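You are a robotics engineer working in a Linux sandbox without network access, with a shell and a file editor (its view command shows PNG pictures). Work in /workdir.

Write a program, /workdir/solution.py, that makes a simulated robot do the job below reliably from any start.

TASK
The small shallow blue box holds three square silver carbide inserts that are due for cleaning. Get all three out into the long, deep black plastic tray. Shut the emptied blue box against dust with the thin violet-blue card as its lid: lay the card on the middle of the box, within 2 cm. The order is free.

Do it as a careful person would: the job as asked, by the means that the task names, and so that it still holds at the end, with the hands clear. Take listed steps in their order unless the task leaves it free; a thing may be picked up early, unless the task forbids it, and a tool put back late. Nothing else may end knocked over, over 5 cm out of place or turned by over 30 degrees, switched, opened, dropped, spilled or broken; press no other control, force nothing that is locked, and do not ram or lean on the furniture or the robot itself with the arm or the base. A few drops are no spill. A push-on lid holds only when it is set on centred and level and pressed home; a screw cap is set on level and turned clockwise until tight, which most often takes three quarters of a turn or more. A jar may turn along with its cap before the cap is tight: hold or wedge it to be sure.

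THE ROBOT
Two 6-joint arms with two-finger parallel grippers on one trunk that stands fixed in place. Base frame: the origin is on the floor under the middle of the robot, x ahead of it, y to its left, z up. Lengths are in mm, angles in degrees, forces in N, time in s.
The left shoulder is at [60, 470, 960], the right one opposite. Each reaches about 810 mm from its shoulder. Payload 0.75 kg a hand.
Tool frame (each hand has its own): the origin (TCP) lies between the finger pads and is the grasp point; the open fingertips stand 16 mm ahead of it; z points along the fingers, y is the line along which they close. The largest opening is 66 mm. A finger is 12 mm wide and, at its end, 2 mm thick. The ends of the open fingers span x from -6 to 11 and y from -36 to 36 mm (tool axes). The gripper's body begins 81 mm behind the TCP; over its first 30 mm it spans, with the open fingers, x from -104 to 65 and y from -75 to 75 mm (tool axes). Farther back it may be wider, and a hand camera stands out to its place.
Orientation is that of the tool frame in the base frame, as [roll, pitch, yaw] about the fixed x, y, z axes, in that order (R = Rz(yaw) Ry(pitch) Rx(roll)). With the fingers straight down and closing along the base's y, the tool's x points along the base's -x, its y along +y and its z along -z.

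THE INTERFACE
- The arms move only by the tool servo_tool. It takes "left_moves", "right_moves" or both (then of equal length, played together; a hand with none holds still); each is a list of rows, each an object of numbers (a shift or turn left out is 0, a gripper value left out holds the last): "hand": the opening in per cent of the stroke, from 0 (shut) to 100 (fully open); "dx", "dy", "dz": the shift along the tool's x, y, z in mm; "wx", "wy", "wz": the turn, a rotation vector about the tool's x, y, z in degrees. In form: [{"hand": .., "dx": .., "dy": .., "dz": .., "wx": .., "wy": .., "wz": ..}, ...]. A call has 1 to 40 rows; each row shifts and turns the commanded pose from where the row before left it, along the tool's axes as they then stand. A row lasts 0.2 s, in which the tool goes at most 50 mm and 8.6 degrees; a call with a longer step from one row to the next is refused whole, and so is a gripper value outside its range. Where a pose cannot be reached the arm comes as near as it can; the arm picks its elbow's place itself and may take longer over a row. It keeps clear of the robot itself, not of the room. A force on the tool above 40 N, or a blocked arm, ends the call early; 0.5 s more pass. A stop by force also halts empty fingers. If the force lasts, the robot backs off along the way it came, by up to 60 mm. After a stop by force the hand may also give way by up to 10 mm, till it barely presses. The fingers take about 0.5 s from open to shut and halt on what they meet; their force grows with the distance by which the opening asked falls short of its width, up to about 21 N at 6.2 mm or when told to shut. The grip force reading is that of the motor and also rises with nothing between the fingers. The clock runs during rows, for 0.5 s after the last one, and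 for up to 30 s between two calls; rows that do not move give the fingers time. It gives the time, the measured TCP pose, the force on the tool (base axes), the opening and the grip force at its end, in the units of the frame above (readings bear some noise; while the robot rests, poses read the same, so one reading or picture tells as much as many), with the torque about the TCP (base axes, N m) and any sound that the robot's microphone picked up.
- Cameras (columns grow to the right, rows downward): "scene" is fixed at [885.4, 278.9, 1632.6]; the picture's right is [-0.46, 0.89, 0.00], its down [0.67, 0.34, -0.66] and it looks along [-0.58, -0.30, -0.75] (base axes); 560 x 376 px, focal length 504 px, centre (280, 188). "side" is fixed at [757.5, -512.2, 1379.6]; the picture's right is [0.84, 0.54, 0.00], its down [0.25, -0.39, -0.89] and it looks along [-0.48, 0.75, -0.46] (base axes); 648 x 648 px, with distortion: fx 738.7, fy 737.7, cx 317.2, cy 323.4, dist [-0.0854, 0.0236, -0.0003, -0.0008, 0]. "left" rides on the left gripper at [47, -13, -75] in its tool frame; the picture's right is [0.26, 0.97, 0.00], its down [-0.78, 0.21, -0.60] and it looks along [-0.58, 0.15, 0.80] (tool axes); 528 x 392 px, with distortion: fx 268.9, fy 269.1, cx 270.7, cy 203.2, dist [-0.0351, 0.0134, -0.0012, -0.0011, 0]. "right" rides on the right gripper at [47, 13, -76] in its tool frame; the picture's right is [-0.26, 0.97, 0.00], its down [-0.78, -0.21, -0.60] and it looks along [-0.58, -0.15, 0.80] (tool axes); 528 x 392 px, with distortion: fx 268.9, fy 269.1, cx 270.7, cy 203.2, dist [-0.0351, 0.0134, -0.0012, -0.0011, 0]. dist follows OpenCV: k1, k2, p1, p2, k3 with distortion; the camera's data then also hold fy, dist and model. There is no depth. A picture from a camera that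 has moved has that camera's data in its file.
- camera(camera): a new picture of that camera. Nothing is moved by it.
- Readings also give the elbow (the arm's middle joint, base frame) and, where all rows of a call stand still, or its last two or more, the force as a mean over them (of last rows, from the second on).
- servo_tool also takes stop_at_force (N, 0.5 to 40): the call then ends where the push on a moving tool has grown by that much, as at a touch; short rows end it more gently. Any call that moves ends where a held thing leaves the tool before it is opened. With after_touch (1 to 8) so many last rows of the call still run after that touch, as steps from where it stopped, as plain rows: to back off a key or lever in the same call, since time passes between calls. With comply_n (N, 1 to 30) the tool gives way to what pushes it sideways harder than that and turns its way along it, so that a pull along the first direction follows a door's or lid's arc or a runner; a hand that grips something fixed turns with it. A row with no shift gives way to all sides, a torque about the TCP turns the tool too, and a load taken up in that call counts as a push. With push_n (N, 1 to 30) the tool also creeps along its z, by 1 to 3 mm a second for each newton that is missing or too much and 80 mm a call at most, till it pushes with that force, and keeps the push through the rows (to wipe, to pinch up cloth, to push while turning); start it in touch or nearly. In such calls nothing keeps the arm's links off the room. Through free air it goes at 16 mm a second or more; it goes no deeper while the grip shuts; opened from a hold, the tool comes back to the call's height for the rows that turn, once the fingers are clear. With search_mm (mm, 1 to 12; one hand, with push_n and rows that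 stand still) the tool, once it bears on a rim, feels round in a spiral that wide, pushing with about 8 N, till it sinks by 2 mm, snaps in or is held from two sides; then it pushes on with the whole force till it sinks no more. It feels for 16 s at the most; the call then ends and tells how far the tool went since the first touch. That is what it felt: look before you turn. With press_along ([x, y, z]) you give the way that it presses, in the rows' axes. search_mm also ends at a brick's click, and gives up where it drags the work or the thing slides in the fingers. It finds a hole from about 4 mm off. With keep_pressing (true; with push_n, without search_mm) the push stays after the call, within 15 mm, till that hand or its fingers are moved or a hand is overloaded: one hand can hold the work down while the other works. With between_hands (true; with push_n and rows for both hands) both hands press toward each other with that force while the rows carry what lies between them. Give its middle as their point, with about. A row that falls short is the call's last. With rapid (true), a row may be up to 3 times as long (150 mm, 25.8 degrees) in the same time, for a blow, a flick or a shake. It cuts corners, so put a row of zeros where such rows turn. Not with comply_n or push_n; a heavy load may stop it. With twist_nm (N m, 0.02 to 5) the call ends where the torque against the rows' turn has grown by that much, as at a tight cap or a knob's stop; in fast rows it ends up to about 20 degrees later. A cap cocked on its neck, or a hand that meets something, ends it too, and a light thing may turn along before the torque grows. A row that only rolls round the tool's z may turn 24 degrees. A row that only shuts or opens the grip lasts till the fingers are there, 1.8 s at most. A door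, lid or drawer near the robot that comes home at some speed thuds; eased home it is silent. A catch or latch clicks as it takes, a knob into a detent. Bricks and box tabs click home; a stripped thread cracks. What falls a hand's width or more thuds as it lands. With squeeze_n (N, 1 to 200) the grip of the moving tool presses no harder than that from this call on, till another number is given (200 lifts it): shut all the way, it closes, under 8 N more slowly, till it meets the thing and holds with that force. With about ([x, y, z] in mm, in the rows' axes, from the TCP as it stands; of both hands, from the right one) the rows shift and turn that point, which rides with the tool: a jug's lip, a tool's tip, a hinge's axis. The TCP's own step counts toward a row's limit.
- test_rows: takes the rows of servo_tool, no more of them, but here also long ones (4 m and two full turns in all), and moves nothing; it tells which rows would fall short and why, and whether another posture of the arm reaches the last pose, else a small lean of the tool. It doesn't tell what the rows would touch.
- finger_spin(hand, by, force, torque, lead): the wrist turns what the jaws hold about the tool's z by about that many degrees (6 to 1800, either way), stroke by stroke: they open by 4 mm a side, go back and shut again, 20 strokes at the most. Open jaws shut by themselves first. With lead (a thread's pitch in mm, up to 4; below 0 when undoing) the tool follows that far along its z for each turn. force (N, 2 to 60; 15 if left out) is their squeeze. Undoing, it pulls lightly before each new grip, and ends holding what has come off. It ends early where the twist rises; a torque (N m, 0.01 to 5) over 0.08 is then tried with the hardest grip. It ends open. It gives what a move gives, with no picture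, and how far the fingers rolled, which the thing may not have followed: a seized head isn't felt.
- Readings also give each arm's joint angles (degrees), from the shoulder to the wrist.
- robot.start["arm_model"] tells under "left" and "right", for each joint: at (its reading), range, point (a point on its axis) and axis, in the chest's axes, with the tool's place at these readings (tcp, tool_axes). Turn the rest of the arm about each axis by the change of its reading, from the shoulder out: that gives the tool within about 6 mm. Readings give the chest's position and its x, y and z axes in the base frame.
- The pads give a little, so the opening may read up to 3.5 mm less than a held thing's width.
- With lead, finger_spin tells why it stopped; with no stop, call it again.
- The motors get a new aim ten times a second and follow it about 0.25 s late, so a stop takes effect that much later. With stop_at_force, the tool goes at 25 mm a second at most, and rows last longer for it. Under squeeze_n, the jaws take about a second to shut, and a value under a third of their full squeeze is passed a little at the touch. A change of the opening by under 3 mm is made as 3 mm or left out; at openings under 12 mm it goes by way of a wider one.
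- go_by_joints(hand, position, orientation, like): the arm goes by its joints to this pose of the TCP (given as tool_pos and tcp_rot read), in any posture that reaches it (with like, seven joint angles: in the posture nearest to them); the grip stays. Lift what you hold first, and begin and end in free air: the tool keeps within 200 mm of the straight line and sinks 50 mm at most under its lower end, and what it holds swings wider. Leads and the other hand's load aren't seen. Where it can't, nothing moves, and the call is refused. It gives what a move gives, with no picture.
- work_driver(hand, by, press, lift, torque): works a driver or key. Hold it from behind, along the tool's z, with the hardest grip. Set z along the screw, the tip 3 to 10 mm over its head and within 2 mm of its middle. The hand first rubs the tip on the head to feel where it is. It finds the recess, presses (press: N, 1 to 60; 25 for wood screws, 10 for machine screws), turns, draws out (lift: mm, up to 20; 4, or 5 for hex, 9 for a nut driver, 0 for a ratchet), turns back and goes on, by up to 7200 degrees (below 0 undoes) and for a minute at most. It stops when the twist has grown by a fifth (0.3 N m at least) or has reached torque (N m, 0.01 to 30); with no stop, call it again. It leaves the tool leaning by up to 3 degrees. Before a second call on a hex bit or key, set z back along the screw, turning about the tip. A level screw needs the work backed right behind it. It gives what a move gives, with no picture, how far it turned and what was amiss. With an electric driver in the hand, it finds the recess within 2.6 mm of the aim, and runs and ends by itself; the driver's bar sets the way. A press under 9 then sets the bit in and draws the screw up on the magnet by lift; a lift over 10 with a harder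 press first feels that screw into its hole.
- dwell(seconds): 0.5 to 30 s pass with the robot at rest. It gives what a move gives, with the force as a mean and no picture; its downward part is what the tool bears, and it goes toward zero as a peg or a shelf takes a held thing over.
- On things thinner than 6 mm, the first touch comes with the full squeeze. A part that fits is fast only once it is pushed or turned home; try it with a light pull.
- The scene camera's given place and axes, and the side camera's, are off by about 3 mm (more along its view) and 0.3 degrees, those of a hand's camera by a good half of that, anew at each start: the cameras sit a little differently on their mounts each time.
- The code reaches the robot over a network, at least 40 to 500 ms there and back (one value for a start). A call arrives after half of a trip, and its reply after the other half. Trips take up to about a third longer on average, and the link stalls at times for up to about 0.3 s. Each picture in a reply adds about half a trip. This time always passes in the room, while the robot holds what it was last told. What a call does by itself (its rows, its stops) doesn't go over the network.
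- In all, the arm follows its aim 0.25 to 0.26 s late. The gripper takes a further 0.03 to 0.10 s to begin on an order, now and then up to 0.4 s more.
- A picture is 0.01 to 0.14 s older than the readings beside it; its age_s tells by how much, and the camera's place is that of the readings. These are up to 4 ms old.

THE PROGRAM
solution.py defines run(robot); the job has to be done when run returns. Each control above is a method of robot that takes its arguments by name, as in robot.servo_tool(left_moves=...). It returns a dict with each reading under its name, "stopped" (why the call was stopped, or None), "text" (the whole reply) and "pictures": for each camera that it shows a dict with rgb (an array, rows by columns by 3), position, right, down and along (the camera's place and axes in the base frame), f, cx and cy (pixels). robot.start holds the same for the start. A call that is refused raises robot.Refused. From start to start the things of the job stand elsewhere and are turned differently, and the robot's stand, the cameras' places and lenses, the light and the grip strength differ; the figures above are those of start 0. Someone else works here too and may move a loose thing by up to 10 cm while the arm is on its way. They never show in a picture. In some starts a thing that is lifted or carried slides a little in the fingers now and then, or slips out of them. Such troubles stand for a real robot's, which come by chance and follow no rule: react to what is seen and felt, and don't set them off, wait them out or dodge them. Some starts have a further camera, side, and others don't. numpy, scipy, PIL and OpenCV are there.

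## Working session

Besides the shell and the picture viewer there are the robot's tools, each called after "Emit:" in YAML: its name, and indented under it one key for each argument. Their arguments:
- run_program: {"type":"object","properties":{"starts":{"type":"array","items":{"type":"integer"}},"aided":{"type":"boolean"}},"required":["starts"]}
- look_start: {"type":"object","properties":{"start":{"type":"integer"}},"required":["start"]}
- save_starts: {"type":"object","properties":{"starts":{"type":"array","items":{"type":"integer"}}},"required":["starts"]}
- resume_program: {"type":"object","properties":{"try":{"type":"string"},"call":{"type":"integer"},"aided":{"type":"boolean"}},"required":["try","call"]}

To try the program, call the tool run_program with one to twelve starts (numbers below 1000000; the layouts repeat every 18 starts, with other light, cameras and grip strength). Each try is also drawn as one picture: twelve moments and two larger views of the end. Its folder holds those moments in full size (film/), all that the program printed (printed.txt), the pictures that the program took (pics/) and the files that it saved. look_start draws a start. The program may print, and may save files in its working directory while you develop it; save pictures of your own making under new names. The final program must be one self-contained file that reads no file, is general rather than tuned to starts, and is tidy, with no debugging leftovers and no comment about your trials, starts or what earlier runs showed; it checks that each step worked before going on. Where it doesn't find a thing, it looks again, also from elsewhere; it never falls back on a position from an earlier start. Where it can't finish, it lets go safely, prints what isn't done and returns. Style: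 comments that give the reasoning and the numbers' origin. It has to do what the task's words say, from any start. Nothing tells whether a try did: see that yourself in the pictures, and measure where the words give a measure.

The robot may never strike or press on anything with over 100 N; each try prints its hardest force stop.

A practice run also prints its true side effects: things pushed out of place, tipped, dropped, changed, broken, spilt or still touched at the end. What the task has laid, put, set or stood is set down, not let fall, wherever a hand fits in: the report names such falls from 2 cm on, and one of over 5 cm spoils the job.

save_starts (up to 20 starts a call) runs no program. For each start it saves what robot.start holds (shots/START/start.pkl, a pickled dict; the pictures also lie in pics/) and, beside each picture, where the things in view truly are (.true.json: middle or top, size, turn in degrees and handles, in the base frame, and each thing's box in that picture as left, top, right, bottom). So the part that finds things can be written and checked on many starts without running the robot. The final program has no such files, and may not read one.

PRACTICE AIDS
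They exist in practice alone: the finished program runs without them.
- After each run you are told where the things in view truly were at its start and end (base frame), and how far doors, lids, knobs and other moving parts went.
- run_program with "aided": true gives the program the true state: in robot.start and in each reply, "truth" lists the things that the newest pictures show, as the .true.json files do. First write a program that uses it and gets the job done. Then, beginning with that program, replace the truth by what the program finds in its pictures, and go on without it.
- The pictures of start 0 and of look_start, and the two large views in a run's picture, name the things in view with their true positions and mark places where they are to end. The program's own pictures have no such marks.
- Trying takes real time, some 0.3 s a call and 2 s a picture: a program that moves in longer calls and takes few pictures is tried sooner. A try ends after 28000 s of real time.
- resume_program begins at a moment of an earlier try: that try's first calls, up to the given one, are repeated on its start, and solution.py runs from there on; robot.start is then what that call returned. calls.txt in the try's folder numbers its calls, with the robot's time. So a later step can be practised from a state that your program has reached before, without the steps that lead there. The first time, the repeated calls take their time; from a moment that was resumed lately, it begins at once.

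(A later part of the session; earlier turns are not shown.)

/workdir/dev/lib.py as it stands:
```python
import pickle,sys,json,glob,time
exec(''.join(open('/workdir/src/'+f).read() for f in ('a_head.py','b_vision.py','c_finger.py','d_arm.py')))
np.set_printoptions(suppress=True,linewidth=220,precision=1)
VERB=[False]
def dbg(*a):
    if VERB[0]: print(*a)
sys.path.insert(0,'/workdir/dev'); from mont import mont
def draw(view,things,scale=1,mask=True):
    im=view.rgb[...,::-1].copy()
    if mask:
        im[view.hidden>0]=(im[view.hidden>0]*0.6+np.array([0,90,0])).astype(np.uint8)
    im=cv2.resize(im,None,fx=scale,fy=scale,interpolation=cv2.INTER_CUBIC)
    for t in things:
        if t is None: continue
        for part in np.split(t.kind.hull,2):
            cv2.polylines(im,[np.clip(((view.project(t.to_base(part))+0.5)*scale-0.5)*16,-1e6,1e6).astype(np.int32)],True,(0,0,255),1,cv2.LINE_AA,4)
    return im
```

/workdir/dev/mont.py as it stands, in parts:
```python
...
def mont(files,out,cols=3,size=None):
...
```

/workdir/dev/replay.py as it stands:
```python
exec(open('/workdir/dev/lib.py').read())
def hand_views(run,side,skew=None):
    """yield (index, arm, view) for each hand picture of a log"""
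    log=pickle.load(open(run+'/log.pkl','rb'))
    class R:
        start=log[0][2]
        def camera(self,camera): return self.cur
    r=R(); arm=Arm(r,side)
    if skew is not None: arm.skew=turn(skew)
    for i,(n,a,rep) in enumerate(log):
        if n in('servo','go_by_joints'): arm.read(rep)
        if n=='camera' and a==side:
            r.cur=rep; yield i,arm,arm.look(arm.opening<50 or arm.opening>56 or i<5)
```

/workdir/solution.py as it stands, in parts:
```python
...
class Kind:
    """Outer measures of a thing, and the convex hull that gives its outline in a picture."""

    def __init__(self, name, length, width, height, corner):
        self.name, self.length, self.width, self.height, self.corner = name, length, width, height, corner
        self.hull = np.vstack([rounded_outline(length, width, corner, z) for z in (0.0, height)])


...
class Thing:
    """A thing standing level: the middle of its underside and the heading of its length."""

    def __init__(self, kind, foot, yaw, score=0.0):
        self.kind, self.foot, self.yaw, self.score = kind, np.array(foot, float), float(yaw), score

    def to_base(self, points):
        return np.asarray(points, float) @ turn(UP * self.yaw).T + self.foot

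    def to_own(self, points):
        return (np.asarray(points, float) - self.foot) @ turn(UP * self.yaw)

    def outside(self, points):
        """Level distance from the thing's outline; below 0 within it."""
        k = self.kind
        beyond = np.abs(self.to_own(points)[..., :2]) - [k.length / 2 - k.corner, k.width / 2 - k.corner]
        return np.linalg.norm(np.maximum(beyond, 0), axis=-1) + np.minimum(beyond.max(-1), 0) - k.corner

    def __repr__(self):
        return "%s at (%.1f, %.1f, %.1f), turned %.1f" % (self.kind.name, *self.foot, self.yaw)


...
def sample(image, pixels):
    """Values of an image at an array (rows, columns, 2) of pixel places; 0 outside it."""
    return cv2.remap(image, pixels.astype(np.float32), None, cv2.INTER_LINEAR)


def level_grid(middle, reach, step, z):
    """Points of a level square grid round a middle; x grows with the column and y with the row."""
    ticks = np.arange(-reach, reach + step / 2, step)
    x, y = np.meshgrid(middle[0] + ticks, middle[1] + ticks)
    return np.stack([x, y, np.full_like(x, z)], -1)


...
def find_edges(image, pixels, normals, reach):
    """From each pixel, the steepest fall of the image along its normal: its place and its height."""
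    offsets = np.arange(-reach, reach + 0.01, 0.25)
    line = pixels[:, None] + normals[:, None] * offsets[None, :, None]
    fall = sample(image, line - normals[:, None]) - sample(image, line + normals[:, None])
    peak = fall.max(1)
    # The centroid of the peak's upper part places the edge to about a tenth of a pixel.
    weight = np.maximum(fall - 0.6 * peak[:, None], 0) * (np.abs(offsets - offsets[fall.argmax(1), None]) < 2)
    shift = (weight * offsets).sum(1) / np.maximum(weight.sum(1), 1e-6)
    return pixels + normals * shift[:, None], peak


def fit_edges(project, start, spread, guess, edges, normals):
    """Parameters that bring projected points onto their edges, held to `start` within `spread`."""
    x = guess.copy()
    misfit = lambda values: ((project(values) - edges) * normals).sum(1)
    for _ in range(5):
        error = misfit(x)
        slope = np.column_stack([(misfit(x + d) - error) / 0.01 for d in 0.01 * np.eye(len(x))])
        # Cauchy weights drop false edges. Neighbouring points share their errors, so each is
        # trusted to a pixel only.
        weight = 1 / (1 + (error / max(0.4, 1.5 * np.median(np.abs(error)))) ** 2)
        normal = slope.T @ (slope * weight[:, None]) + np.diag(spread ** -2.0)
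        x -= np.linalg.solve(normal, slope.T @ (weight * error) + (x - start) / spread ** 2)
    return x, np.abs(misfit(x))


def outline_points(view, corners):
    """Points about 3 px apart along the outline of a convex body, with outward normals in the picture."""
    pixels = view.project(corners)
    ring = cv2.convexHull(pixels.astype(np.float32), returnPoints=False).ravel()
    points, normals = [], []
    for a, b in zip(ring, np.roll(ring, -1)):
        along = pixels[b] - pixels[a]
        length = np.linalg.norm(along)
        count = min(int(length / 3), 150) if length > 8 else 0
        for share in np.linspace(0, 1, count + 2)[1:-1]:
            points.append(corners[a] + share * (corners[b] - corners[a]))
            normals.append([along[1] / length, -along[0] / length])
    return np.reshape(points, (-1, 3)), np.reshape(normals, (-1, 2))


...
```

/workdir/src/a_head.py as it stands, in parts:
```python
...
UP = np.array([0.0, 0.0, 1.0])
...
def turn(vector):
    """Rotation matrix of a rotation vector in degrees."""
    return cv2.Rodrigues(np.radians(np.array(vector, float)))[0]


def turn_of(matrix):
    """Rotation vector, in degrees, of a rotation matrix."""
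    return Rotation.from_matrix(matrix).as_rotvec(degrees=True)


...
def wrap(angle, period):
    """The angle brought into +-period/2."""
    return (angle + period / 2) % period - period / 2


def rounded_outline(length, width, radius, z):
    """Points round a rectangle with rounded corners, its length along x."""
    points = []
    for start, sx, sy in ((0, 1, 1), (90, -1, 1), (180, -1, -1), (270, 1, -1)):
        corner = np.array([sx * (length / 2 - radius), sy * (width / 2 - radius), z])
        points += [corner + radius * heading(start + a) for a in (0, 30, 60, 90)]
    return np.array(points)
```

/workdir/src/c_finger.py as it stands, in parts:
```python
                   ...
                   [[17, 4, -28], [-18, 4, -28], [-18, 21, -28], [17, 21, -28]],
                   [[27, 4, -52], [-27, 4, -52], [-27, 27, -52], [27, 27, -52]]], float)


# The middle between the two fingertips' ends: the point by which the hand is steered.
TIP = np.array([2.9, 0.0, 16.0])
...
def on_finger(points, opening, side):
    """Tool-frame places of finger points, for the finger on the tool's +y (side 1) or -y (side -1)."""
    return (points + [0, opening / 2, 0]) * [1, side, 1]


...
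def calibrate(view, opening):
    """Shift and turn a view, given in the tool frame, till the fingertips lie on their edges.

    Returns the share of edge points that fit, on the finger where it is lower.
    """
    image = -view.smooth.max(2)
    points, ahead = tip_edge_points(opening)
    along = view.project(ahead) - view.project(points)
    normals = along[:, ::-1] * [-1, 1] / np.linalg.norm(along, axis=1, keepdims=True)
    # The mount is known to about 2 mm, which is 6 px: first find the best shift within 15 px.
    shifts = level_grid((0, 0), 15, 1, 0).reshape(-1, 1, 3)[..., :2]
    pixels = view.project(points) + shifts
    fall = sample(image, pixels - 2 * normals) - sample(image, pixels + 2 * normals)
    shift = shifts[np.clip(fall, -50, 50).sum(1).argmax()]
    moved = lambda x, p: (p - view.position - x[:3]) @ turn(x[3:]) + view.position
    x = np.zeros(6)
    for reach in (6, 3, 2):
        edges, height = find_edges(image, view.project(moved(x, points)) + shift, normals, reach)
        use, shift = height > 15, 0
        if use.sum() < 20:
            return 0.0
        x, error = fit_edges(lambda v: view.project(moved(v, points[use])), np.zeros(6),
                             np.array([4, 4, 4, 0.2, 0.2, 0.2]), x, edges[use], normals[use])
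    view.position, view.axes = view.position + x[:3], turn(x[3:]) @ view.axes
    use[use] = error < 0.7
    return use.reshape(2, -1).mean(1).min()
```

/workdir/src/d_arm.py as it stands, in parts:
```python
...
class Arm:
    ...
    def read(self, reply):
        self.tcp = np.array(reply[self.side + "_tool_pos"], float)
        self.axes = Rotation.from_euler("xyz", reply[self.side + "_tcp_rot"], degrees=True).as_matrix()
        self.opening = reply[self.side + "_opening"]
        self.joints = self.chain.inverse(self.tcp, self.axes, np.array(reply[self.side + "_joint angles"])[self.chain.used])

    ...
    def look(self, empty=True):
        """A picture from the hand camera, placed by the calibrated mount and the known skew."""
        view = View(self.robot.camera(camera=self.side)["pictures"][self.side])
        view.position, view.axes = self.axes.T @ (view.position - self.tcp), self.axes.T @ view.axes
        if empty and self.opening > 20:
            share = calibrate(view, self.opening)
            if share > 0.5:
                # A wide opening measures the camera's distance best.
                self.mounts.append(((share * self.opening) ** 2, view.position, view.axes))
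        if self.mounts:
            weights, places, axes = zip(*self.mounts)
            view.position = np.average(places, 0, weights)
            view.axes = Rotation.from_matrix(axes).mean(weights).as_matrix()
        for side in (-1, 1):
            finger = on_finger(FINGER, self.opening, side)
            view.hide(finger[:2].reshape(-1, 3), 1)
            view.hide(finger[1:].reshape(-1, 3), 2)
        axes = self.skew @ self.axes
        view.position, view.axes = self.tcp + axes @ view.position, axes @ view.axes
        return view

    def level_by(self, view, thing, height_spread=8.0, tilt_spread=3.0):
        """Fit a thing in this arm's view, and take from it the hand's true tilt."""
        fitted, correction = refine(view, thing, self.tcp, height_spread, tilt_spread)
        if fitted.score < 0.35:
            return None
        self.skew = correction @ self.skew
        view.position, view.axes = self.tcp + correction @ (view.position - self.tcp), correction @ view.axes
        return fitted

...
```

View /tmp/m.png

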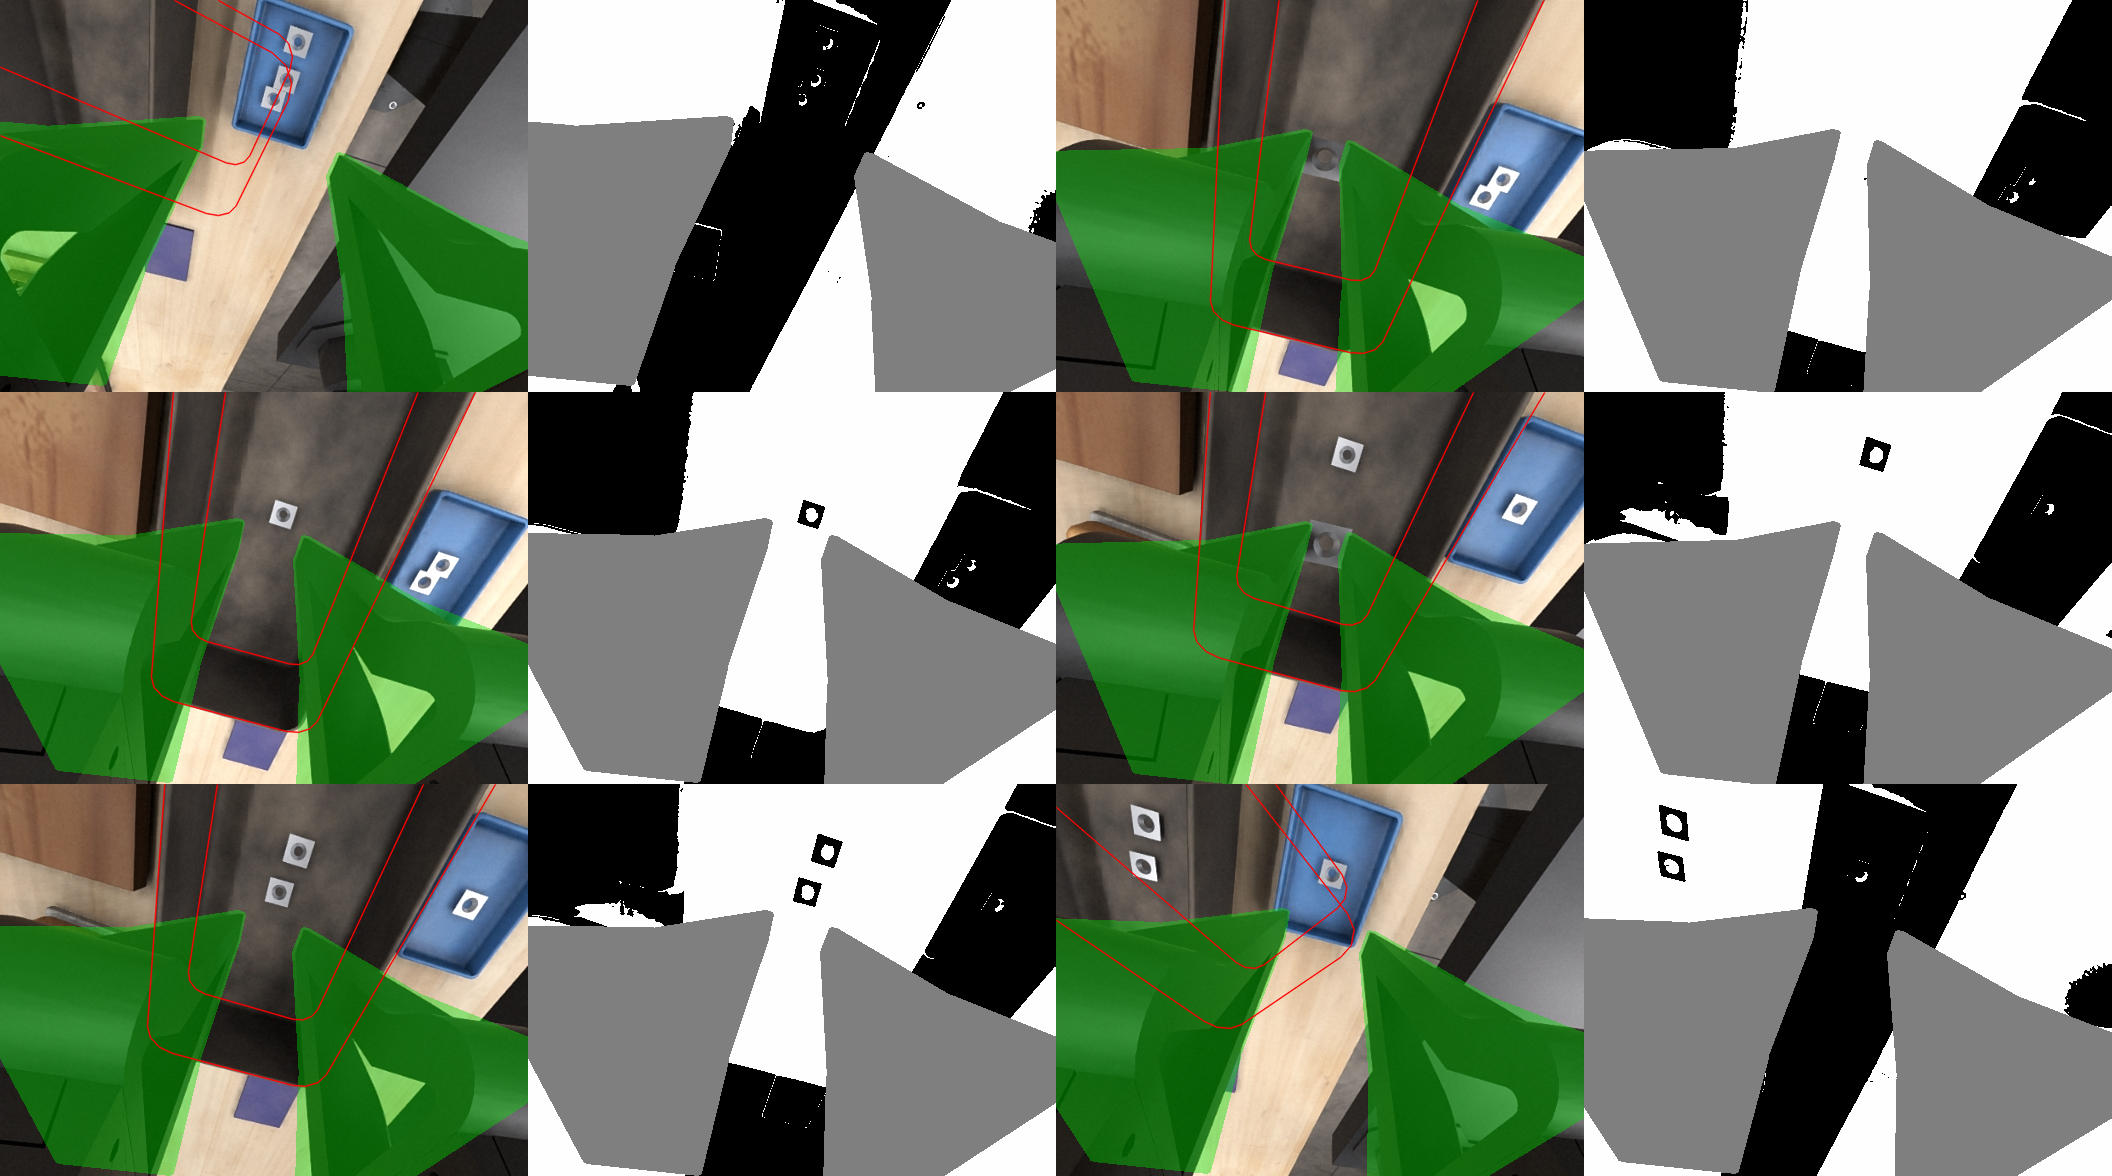

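```bash
cd /workdir && cat > src/b_vision.py <<'E'


# ---------------------------------------------------------------- the things

class Kind:
    """Outer measures of a thing, and the convex hull that gives its outline in a picture."""

    def __init__(self, name, length, width, height, corner):
        self.name, self.length, self.width, self.height, self.corner = name, length, width, height, corner
        self.hull = np.vstack([rounded_outline(length, width, corner, z) for z in (0.0, height)])
        self.period = 90 if length == width else 180


# Measures of the things, with corner radii read off close-up pictures.
BOX = Kind("box", 85.0, 60.0, 16.0, 4.0)
TRAY = Kind("tray", 250.0, 108.0, 69.0, 16.0)
CARD = Kind("card", 96.0, 54.0, 4.0, 0.5)
INSERT = Kind("insert", 15.0, 15.0, 2.4, 0.1)
WALL = 4.0          # the floors of box and tray are this thick, and their walls no thicker


class Thing:
    """A thing standing level: the middle of its underside and the heading of its length."""

    def __init__(self, kind, foot, yaw, score=0.0):
        self.kind, self.foot, self.yaw, self.score = kind, np.array(foot, float), float(yaw), score

    def to_base(self, points):
        return np.asarray(points, float) @ turn(UP * self.yaw).T + self.foot

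    def to_own(self, points):
        return (np.asarray(points, float) - self.foot) @ turn(UP * self.yaw)

    def corners(self):
        return self.to_base(self.kind.hull)

    def outside(self, points):
        """Level distance from the thing's outline; below 0 within it."""
        k = self.kind
        beyond = np.abs(self.to_own(points)[..., :2]) - [k.length / 2 - k.corner, k.width / 2 - k.corner]
        return np.linalg.norm(np.maximum(beyond, 0), axis=-1) + np.minimum(beyond.max(-1), 0) - k.corner

    def distance(self, other):
        return np.linalg.norm((self.foot - other.foot)[:2])

    def shifted(self, by):
        return Thing(self.kind, self.foot + by, self.yaw, self.score)

    def at_height(self, z):
        return self.shifted(UP * (z - self.foot[2]))

    def turned_like(self, other):
        """The same thing, told by that one of its equal headings which is nearest to the other's."""
        return Thing(self.kind, self.foot, other.yaw + wrap(self.yaw - other.yaw, self.kind.period), self.score)

    def __repr__(self):
        return "%s at (%.1f, %.1f, %.1f), turned %.1f" % (self.kind.name, *self.foot, self.yaw)


# ---------------------------------------------------------------- seeing

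class View:
    """A picture with its camera. `hidden` marks the pixels where something known stands in the way."""

    def __init__(self, picture):
        self.rgb = np.ascontiguousarray(picture["rgb"], np.uint8)
        self.position = np.array(picture["position"], float)
        axes = np.column_stack([picture["right"], picture["down"], picture["along"]])
        self.axes = Rotation.from_matrix(axes).as_matrix()
        self.focal = np.array([picture["f"], picture.get("fy", picture["f"])], float)
        self.centre = np.array([picture["cx"], picture["cy"]], float)
        self.dist = np.array(picture.get("dist", np.zeros(5)), float)
        self.smooth = cv2.GaussianBlur(self.rgb.astype(np.float32), (0, 0), 0.7)
        self.hidden = np.zeros(self.rgb.shape[:2], np.uint8)

    def project(self, points):
        local = (np.asarray(points, float) - self.position) @ self.axes
        depth = np.maximum(local[..., 2], 1.0)
        x, y = local[..., 0] / depth, local[..., 1] / depth
        # The lens polynomial holds only within the picture, whose corners lie at r^2 = 1.7 at most.
        r2 = np.minimum(x * x + y * y, 2.0)
        k1, k2, p1, p2, k3 = self.dist
        gain = 1 + r2 * (k1 + r2 * (k2 + r2 * k3))
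        xy = np.clip(x * y, -1, 1)
        u = x * gain + 2 * p1 * xy + p2 * (r2 + 2 * np.minimum(x * x, r2))
        v = y * gain + 2 * p2 * xy + p1 * (r2 + 2 * np.minimum(y * y, r2))
        return np.stack([u, v], -1) * self.focal + self.centre

    def hide(self, points, margin):
        """Mark the convex hull of these points, grown by a margin in pixels, as hidden."""
        hull = cv2.convexHull(np.clip(self.project(points), -30000, 30000).astype(np.int32))
        cv2.fillConvexPoly(self.hidden, hull, 1)
        cv2.polylines(self.hidden, [hull], True, 1, 2 * margin + 1)

    def shows(self, pixels):
        """Which of an array (rows, columns, 2) of pixel places are in the picture and not hidden."""
        return sample((self.hidden == 0).astype(np.float32), pixels) > 0.99

    def evidence(self, kind):
        """For each pixel: 1 has the thing's colour, -1 has not, 0 may be something in front of it."""
        hue, saturation, value = cv2.split(cv2.cvtColor(self.smooth, cv2.COLOR_RGB2HSV))
        # Under the room's lights the box has a hue of 212 to 217 degrees and the card of 236 to 261.
        # The tray and the robot are under half as bright as the bench, and greyer than its shadows.
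        blue = (hue > 195) & (hue < 226) & (saturation > 0.27) & (value > 35)
        violet = (hue > 228) & (hue < 285) & (saturation > 0.13) & (value > 60)
        dark = (value < 0.6 * np.percentile(value, 98)) & ~blue & ~violet
        if kind is TRAY:
            votes = np.where(dark & (saturation * value < 0.27 * value + 6), 1.0, -1.0)
        else:
            votes = np.where(dark, 0.0, -1.0)
            patches = cv2.morphologyEx((blue if kind is BOX else violet).astype(np.uint8), cv2.MORPH_OPEN, np.ones((3, 3)))
            # Filling each patch's hull counts the inserts as part of the box.
            for contour in cv2.findContours(patches, cv2.RETR_EXTERNAL, cv2.CHAIN_APPROX_SIMPLE)[0]:
                cv2.fillConvexPoly(votes, cv2.convexHull(contour), 1.0)
        return (votes * (self.hidden == 0)).astype(np.float32)

    def contrast(self, kind, ground=None, log=False):
        """A grey picture in which a thing is bright against its ground: the box, the tray or (None) the bench.

        On the log scale, in per cent, a contrast is the same in the hand's shadow and at any exposure.
        """
        if kind is TRAY:
            return 50 * cv2.GaussianBlur(self.evidence(TRAY), (0, 0), 1.0)
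        red, _, blue = cv2.split(100 * np.log(self.smooth + 10) if log else self.smooth)
        if ground is TRAY:
            return blue
        return red - blue / 2 if ground is BOX else blue - red


def sample(image, pixels):
    """Values of an image at an array (rows, columns, 2) of pixel places; 0 outside it."""
    return cv2.remap(image, np.clip(pixels, -9000, 9000).astype(np.float32), None, cv2.INTER_LINEAR)


def level_grid(middle, reach, step):
    """Points of a level square grid round a middle; x grows with the column and y with the row."""
    ticks = step * np.arange(-np.ceil(reach / step), np.ceil(reach / step) + 1)
    x, y = np.meshgrid(ticks, ticks)
    return np.stack([x, y, 0 * x], -1) + middle


def stencils(kind, yaw, step, band, hole=0.0):
    """Weights for the mean over a thing's footprint, and for the mean over a band round it."""
    grid = level_grid(np.zeros(3), np.hypot(kind.length, kind.width) / 2 + band, step)
    distance = Thing(kind, np.zeros(3), yaw).outside(grid)
    inner = np.clip(0.5 - distance / step, 0, 1)
    ring = np.clip(0.5 + (band - distance) / step, 0, 1) - inner
    inner *= np.linalg.norm(grid, axis=-1) >= hole
    return inner / inner.sum(), ring / ring.sum()


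def footprint_votes(views, kind, grid):
    """The pictures' evidence that each grid point lies under a thing.

    That is so only if both the point and the one at the thing's height fall within its outline, so
    the lesser vote of the two levels gives the footprint without any smear from perspective.
    """
    votes = 0
    for view in views:
        evidence = view.evidence(kind)
        votes += np.minimum(*(sample(evidence, view.project(grid + UP * h)) for h in (0, kind.height)))
    return np.clip(votes, -1, 1)


def locate(views, guess, reach, swing=90):
    """The best fit of a thing within `reach` and `swing` degrees of a guess; its score is the share seen."""
    kind = guess.kind
    step = kind.width / 30
    grid = level_grid(guess.foot, reach + 0.75 * kind.length, step)
    allowed = (np.abs(grid - guess.foot).max(-1) <= reach).astype(np.uint8)
    votes = footprint_votes(views, kind, grid)
    # The thing's colour may occur round it, but another colour can't on it: that counts the more.
    inside, around = np.minimum(votes, 2.5 * votes), np.maximum(votes, 0)
    # Where only a part shows, many places fit alike; a slight pull then keeps the guess.
    pull = 0.03 * np.linalg.norm(grid - guess.foot, axis=-1) / reach

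    def best_at(yaw):
        inner, ring = stencils(kind, yaw, step, 5 * step)
        scores = cv2.filter2D(inside, -1, inner) - cv2.filter2D(around, -1, ring) - pull
        _, score, _, (column, row) = cv2.minMaxLoc(scores, allowed)
        return Thing(kind, grid[row, column], yaw, score)

    best = lambda yaws: max(map(best_at, yaws), key=lambda thing: thing.score)
    rough = best(guess.yaw + np.arange(-90, 90, 10)).yaw if swing > 10 else guess.yaw
    return best(rough + np.linspace(-1, 1, 9) * min(swing, 6))


def contradicted(view, thing):
    """The share of a thing's visible footprint, its border left out, where another colour shows."""
    grid = level_grid(thing.foot, 0.6 * thing.kind.length, thing.kind.width / 30)
    votes = footprint_votes([view], thing.kind, grid)[thing.outside(grid) < -0.06 * thing.kind.width]
    return (votes < -0.5).sum() / max((np.abs(votes) > 0.5).sum(), 1)


def find_edges(image, pixels, normals, reach):
    """From each pixel, the steepest fall of the image along its normal: its place and its height."""
    offsets = np.arange(-reach, reach + 0.01, 0.25)
    line = pixels[:, None] + normals[:, None] * offsets[None, :, None]
    fall = sample(image, line - normals[:, None]) - sample(image, line + normals[:, None])
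    peak = fall.max(1)
    # The centroid of the peak's upper part places the edge to about a tenth of a pixel.
    weight = np.maximum(fall - 0.6 * peak[:, None], 0) * (np.abs(offsets - offsets[fall.argmax(1), None]) < 2)
    shift = (weight * offsets).sum(1) / np.maximum(weight.sum(1), 1e-6)
    return pixels + normals * shift[:, None], peak


def fit_edges(project, start, spread, guess, edges, normals):
    """Parameters that bring projected points onto their edges, held to `start` within `spread`."""
    x = guess.copy()
    misfit = lambda values: ((project(values) - edges) * normals).sum(1)
    for _ in range(5):
        error = misfit(x)
        slope = np.column_stack([(misfit(x + d) - error) / 0.01 for d in 0.01 * np.eye(len(x))])
        # Cauchy weights drop false edges. Neighbouring points share their errors, so each is
        # trusted to a pixel only.
        weight = 1 / (1 + (error / max(0.4, 1.5 * np.median(np.abs(error)))) ** 2)
        normal = slope.T @ (slope * weight[:, None]) + np.diag(spread ** -2.0)
        x -= np.linalg.solve(normal, slope.T @ (weight * error) + (x - start) / spread ** 2)
    return x, np.abs(misfit(x))


def edge_normals(view, points, ahead):
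    """Normals in the picture of edges that run from each point toward the one ahead of it."""
    along = view.project(ahead) - view.project(points)
    return along[:, ::-1] * [1, -1] / np.maximum(np.linalg.norm(along, axis=1, keepdims=True), 1e-9)


def outline_points(view, corners):
    """Points about 3 px apart along the outline of a convex body, with outward normals in the picture."""
    pixels = view.project(corners)
    ring = cv2.convexHull(pixels.astype(np.float32), returnPoints=False).ravel()
    points, ahead = [np.zeros((0, 3))], [np.zeros((0, 3))]
    for a, b in zip(ring, np.roll(ring, -1)):
        length = np.linalg.norm(pixels[b] - pixels[a])
        if length > 8:
            shares = np.linspace(0, 1, min(int(length / 3), 150) + 2)[1:-1, None]
            points.append(corners[a] + shares * (corners[b] - corners[a]))
            ahead.append(points[-1] + 0.001 * (corners[b] - corners[a]))
    return np.vstack(points), edge_normals(view, np.vstack(points), np.vstack(ahead))


def refine(view, thing, pivot, place=30.0, height=0.01, tilt=0.01, reaches=(10, 6, 3, 2), ground=None):
    """Fit a thing's outline to its edges in one picture, held to the guess within the given spreads.

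    The thing stands level, so any tilt that the fit needs is an error in the hand's read
    orientation. Returns the thing, whose score is the share of its visible outline that was found,
    and the turn about the pivot that puts the view right.
    """
    image = view.contrast(thing.kind, ground)
    start = np.r_[thing.foot, thing.yaw, 0, 0]
    spread = np.array([place, place, height, place / 2, tilt, tilt])

    def as_seen(x, own):
        return (Thing(thing.kind, x[:3], x[3]).to_base(own) - pivot) @ turn([x[4], x[5], 0]) + pivot

    x = start.copy()
    for reach in reaches:
        points, normals = outline_points(view, as_seen(x, thing.kind.hull))
        if len(points) < 12:
            break
        own = Thing(thing.kind, x[:3], x[3]).to_own((points - pivot) @ turn([x[4], x[5], 0]).T + pivot)
        edges, fall = find_edges(image, view.project(points), normals, reach)
        visible = view.shows(edges[:, None] + normals[:, None] * [[-3], [3]]).all(1)
        use = visible & (fall > 8)
        if use.sum() < 12:
            break
        x, error = fit_edges(lambda v: view.project(as_seen(v, own[use])), start, spread, x, edges[use], normals[use])
    else:
        # Inserts show whole; of the larger things a part will do.
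        least = 0.8 if thing.kind is INSERT else 0.1 if thing.kind is TRAY else 0.35
        share = (error < reaches[-1] / 2).sum() / max(visible.sum(), least * len(points))
        return Thing(thing.kind, x[:3], x[3], share), turn([x[4], x[5], 0])
    return Thing(thing.kind, thing.foot, thing.yaw), np.eye(3)


# An insert stands out by about 70 % in the box or the tray and 25 % on the bench; over a third of that must show.
LEAST_CONTRAST = {BOX: 25, TRAY: 25, None: 9}


def find_inserts(view, ground, middle, reach):
    """The inserts within reach of a middle, on the floor of the box or the tray or (ground None) on the bench."""
    kind = ground and ground.kind
    step = 0.75
    grid = level_grid(middle, reach + INSERT.length, step)
    pixels = view.project(grid + UP * INSERT.height)
    seen = view.shows(pixels)
    if ground:
        seen &= ground.outside(grid) < -WALL / 2
    allowed = seen & (np.abs(grid - middle).max(-1) <= reach)
    if not allowed.any():
        return []
    image = sample(view.contrast(INSERT, kind, log=True), pixels)
    blank = np.median(image[seen])
    image[~seen] = blank
    # The stencils leave out the countersunk hole, 9 mm across, through which the ground shows.
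    weights = {yaw: np.subtract(*stencils(INSERT, yaw, step, 2.0, 4.5)) for yaw in range(0, 90, 10)}

    def best_at(yaw):
        _, score, _, (column, row) = cv2.minMaxLoc(cv2.filter2D(image, -1, weights[yaw]), allowed.astype(np.uint8))
        return Thing(INSERT, grid[row, column], yaw, score)

    found = []
    for _ in range(8):
        best = max(map(best_at, weights), key=lambda thing: thing.score)
        if best.score < LEAST_CONTRAST[kind]:
            break
        # Inserts may touch: blanking this one lets its neighbour stand out.
        image[best.outside(grid) < 0.5] = blank
        allowed &= best.outside(grid) > 4
        insert, _ = refine(view, best, view.position, reaches=(3, 2), ground=kind)
        dbg('      cand', best, round(best.score), round(insert.score, 2))  # DEV
        if insert.score > 0.55:
            found.append(insert)
    return found
E
python3 - <<'E'
s=open('/workdir/src/c_finger.py').read()
s=s.replace('''    along = view.project(ahead) - view.project(points)
    normals = along[:, ::-1] * [-1, 1] / np.linalg.norm(along, axis=1, keepdims=True)
''','''    normals = -edge_normals(view, points, ahead)
''')
s=s.replace("level_grid((0, 0), 15, 1, 0)","level_grid(np.zeros(3), 15, 1)")
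s=s.replace('''[[27, 4, -52], [-27, 4, -52], [-27, 27, -52], [27, 27, -52]]], float)

''','''[[27, 4, -52], [-27, 4, -52], [-27, 27, -52], [27, 27, -52]]], float)
# The finger's slide and the rail behind it, which fill the lower corners of the hand camera's pictures.
SLIDE = np.array([[22, 45, -45], [-90, 20, -60], [-90, 120, -60], [0, 120, -45]], float)
''')
open('/workdir/src/c_finger.py','w').write(s)
s=open('/workdir/src/d_arm.py').read()
s=s.replace("view.hide(finger[1:].reshape(-1, 3), 2)","view.hide(np.vstack([*finger[1:], on_finger(SLIDE, self.opening, side)]), 2)")
s=s.replace("refine(view, thing, self.tcp, height_spread, tilt_spread)","refine(view, thing, self.tcp, height=height_spread, tilt=tilt_spread)")
open('/workdir/src/d_arm.py','w').write(s)
E
cat > /tmp/t.py <<'E'
exec(open('/workdir/dev/replay.py').read())
ims=[]
VERB[0]=False
box=Thing(BOX,[340,32,883],90)
for i,arm,v in hand_views('runs/005_start1','left',[2.5,-3.3,0]):
    g=Thing(TRAY,[465,25,883.],92)
    r=locate([v],box,40); b,c=refine(v,r,arm.tcp,height=8,tilt=3)
    ins=find_inserts(v,b,b.foot+UP*4,45)
    print(i,'box %.2f'%r.score,b,'%.2f'%b.score,turn_of(c),'%.2f'%contradicted(v,b),[(x.foot[:2],round(x.score,2)) for x in ins])
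    if i in (3,25,35,37,62,69,71,6,43):
        t=locate([v],g,110); t8=locate([v],g,14,5)
        f,c=refine(v,t8,arm.tcp,place=3,reaches=(14,8,5,4))
        print('     ',t,round(t.score,2),'|',t8,round(t8.score,2),'|',f,round(f.score,2),round(contradicted(v,f),2))
        ims+=[draw(v,[f,b]+ins)]
mont(ims,'/tmp/m.png',3)
E
python3 /tmp/t.py
```

```text
3 box 0.92 box at (338.6, 34.3, 881.1), turned 88.6 1.00 [-0.1 -0.6  0. ] 0.00 [(array([336.7,  10.3]), np.float64(1.0)), (array([337.3,  34.7]), np.float64(0.85)), (array([342.7,  50. ]), np.float64(0.83))]
      tray at (493.8, 28.6, 883.0), turned 8.0 0.2 | tray at (465.0, 25.0, 883.0), turned 97.0 0.08 | tray at (465.0, 25.0, 883.0), turned 97.0 0.0 0.0
6 box 0.65 box at (338.8, 34.6, 882.8), turned 89.5 0.90 [ 0.8 -0.4  0. ] 0.00 [(array([338.3,   9.4]), np.float64(1.0)), (array([338.5,  34.2]), np.float64(0.74)), (array([343.5,  49.1]), np.float64(0.62))]
      tray at (436.2, 28.6, 883.0), turned 88.0 0.0 | tray at (465.0, 25.0, 883.0), turned 95.8 0.0 | tray at (465.0, 25.0, 883.0), turned 95.8 0.0 0.0
9 box 0.59 box at (339.1, 33.8, 883.2), turned 89.6 0.85 [ 0.5 -0.1  0. ] 0.00 [(array([338.7,   9.3]), np.float64(1.0)), (array([338.7,  34.3]), np.float64(0.72)), (array([343.7,  48.9]), np.float64(0.69))]
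11 box 0.67 box at (338.7, 31.9, 883.0), turned 90.2 1.00 [-0.2 -0.1  0. ] 0.00 [(array([338.6,   8.2]), np.float64(1.0)), (array([343.4,  48.5]), np.float64(0.7)), (array([338.5,  33. ]), np.float64(0.82))]
15 box 0.57 box at (338.9, 33.9, 883.0), turned 90.0 0.88 [ 0.4 -0.6  0. ] 0.00 [(array([338.7,   9.6]), np.float64(1.0)), (array([338.7,  34.5]), np.float64(0.74)), (array([343.8,  49.1]), np.float64(0.71))]
18 box 0.56 box at (338.8, 33.4, 882.8), turned 90.0 0.89 [ 0.3 -0.5  0. ] 0.00 [(array([338.6,   9.3]), np.float64(0.8)), (array([338.7,  34.4]), np.float64(0.72)), (array([343.8,  48.8]), np.float64(0.69))]
20 box 0.34 box at (343.3, 32.5, 883.1), turned 90.0 0.83 [ 0.2 -0.2  0. ] 0.04 []
22 box 0.30 box at (343.4, 33.7, 882.7), turned 89.6 0.91 [ 0.8 -0.1  0. ] 0.10 []
25 box 0.70 box at (338.5, 35.3, 879.9), turned 88.8 1.00 [0.2 1.2 0. ] 0.02 [(array([341.2,  35.8]), np.float64(0.88)), (array([346.7,  51.5]), np.float64(0.85))]
      tray at (461.4, 32.2, 883.0), turned 87.5 0.35 | tray at (461.4, 32.2, 883.0), turned 88.2 0.33 | tray at (460.6, 32.5, 883.0), turned 88.2 0.52 0.0
32 box 0.00 box at (340.0, 32.0, 883.0), turned 163.0 0.00 [0. 0. 0.] 0.00 []
35 box 0.72 box at (339.2, 35.3, 879.9), turned 88.7 1.00 [0.1 1.1 0. ] 0.01 [(array([341.5,  35.9]), np.float64(0.85)), (array([347. ,  51.7]), np.float64(0.84))]
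      tray at (461.4, 32.2, 883.0), turned 87.5 0.38 | tray at (461.4, 32.2, 883.0), turned 88.2 0.37 | tray at (462.4, 32.7, 883.0), turned 86.7 0.63 0.02
37 box 0.90 box at (342.6, 31.7, 882.9), turned 89.1 1.00 [-0.2 -0.2  0. ] 0.00 [(array([341.2,  32.5]), np.float64(0.86)), (array([346.5,  47.9]), np.float64(0.86))]
      tray at (497.4, 14.2, 883.0), turned -1.0 0.12 | tray at (465.0, 25.0, 883.0), turned 97.0 -0.01 | tray at (465.0, 25.0, 883.0), turned 97.0 0.0 0.11
43 box 0.68 box at (344.2, 30.6, 884.1), turned 90.3 1.00 [0.1 0.3 0. ] 0.00 [(array([343.3,  30.5]), np.float64(1.0)), (array([348.3,  46.4]), np.float64(0.98))]
      tray at (432.6, 14.2, 883.0), turned 93.5 0.02 | tray at (465.0, 25.0, 883.0), turned 87.0 -0.03 | tray at (465.0, 25.0, 883.0), turned 87.0 0.0 0.0
46 box 0.72 box at (344.3, 30.6, 884.0), turned 90.3 1.00 [0.1 0.3 0. ] 0.00 [(array([343.5,  30.4]), np.float64(1.0)), (array([348.5,  46.3]), np.float64(0.92))]
52 box 0.62 box at (344.8, 30.7, 884.1), turned 90.6 1.00 [-0.   0.4  0. ] 0.00 [(array([343.8,  30.7]), np.float64(1.0)), (array([348.7,  46.6]), np.float64(0.85))]
55 box 0.61 box at (345.1, 30.2, 884.1), turned 90.7 1.00 [0.1 0.5 0. ] 0.00 [(array([344.1,  30.2]), np.float64(1.0)), (array([349. ,  46.1]), np.float64(0.87))]
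57 box 0.52 box at (348.1, 29.8, 883.7), turned 90.7 1.00 [-0.1  0.5  0. ] 0.00 [(array([346.7,  30. ]), np.float64(1.0))]
59 box 0.60 box at (347.5, 30.2, 883.9), turned 90.5 1.00 [-0.1  0.1  0. ] 0.00 [(array([346. ,  30.4]), np.float64(1.0))]
62 box 0.76 box at (325.1, 34.0, 900.4), turned 87.9 0.82 [-0.3  9.8  0. ] 0.55 []
      tray at (461.4, 32.2, 883.0), turned 92.0 0.26 | tray at (461.4, 32.2, 883.0), turned 92.0 0.24 | tray at (458.7, 30.8, 883.0), turned 88.6 0.78 0.02
65 box 0.00 box at (340.0, 32.0, 883.0), turned 108.5 0.00 [0. 0. 0.] 0.00 []
69 box 0.73 box at (322.8, 33.9, 902.8), turned 87.3 0.84 [-1.  10.8  0. ] 0.65 []
      tray at (461.4, 32.2, 883.0), turned 92.0 0.28 | tray at (461.4, 32.2, 883.0), turned 92.0 0.26 | tray at (459.2, 31.3, 883.0), turned 88.6 0.77 0.05
71 box 0.91 box at (345.7, 31.4, 882.6), turned 89.0 1.00 [-0.3 -0.3  0. ] 0.00 [(array([343.6,  32.5]), np.float64(1.0))]
      tray at (501.0, 7.0, 883.0), turned -2.5 0.09 | tray at (461.4, 25.0, 883.0), turned 97.0 -0.03 | tray at (461.4, 25.0, 883.0), turned 97.0 0.0 0.2
73 box 0.71 box at (349.4, 30.5, 885.8), turned 90.7 1.00 [0.1 0.6 0. ] 0.00 [(array([348.2,  30.6]), np.float64(1.0))]
75 box 0.72 box at (349.3, 30.5, 885.6), turned 90.8 1.00 [0.  0.6 0. ] 0.00 [(array([348.3,  30.6]), np.float64(1.0))]
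78 box 0.67 box at (350.0, 30.6, 885.3), turned 91.0 1.00 [0.1 0.8 0. ] 0.00 [(array([348.7,  30.7]), np.float64(1.0))]
83 box 0.66 box at (350.0, 30.6, 885.5), turned 91.0 1.00 [0.1 0.8 0. ] 0.00 [(array([348.7,  30.7]), np.float64(1.0))]
85 box 0.65 box at (349.8, 30.6, 885.5), turned 91.0 1.00 [0.1 0.7 0. ] 0.00 [(array([348.5,  30.8]), np.float64(1.0))]
87 box 0.47 box at (361.9, 17.5, 883.0), turned 0.9 0.63 [-0.3  0.2  0. ] 0.00 []
```

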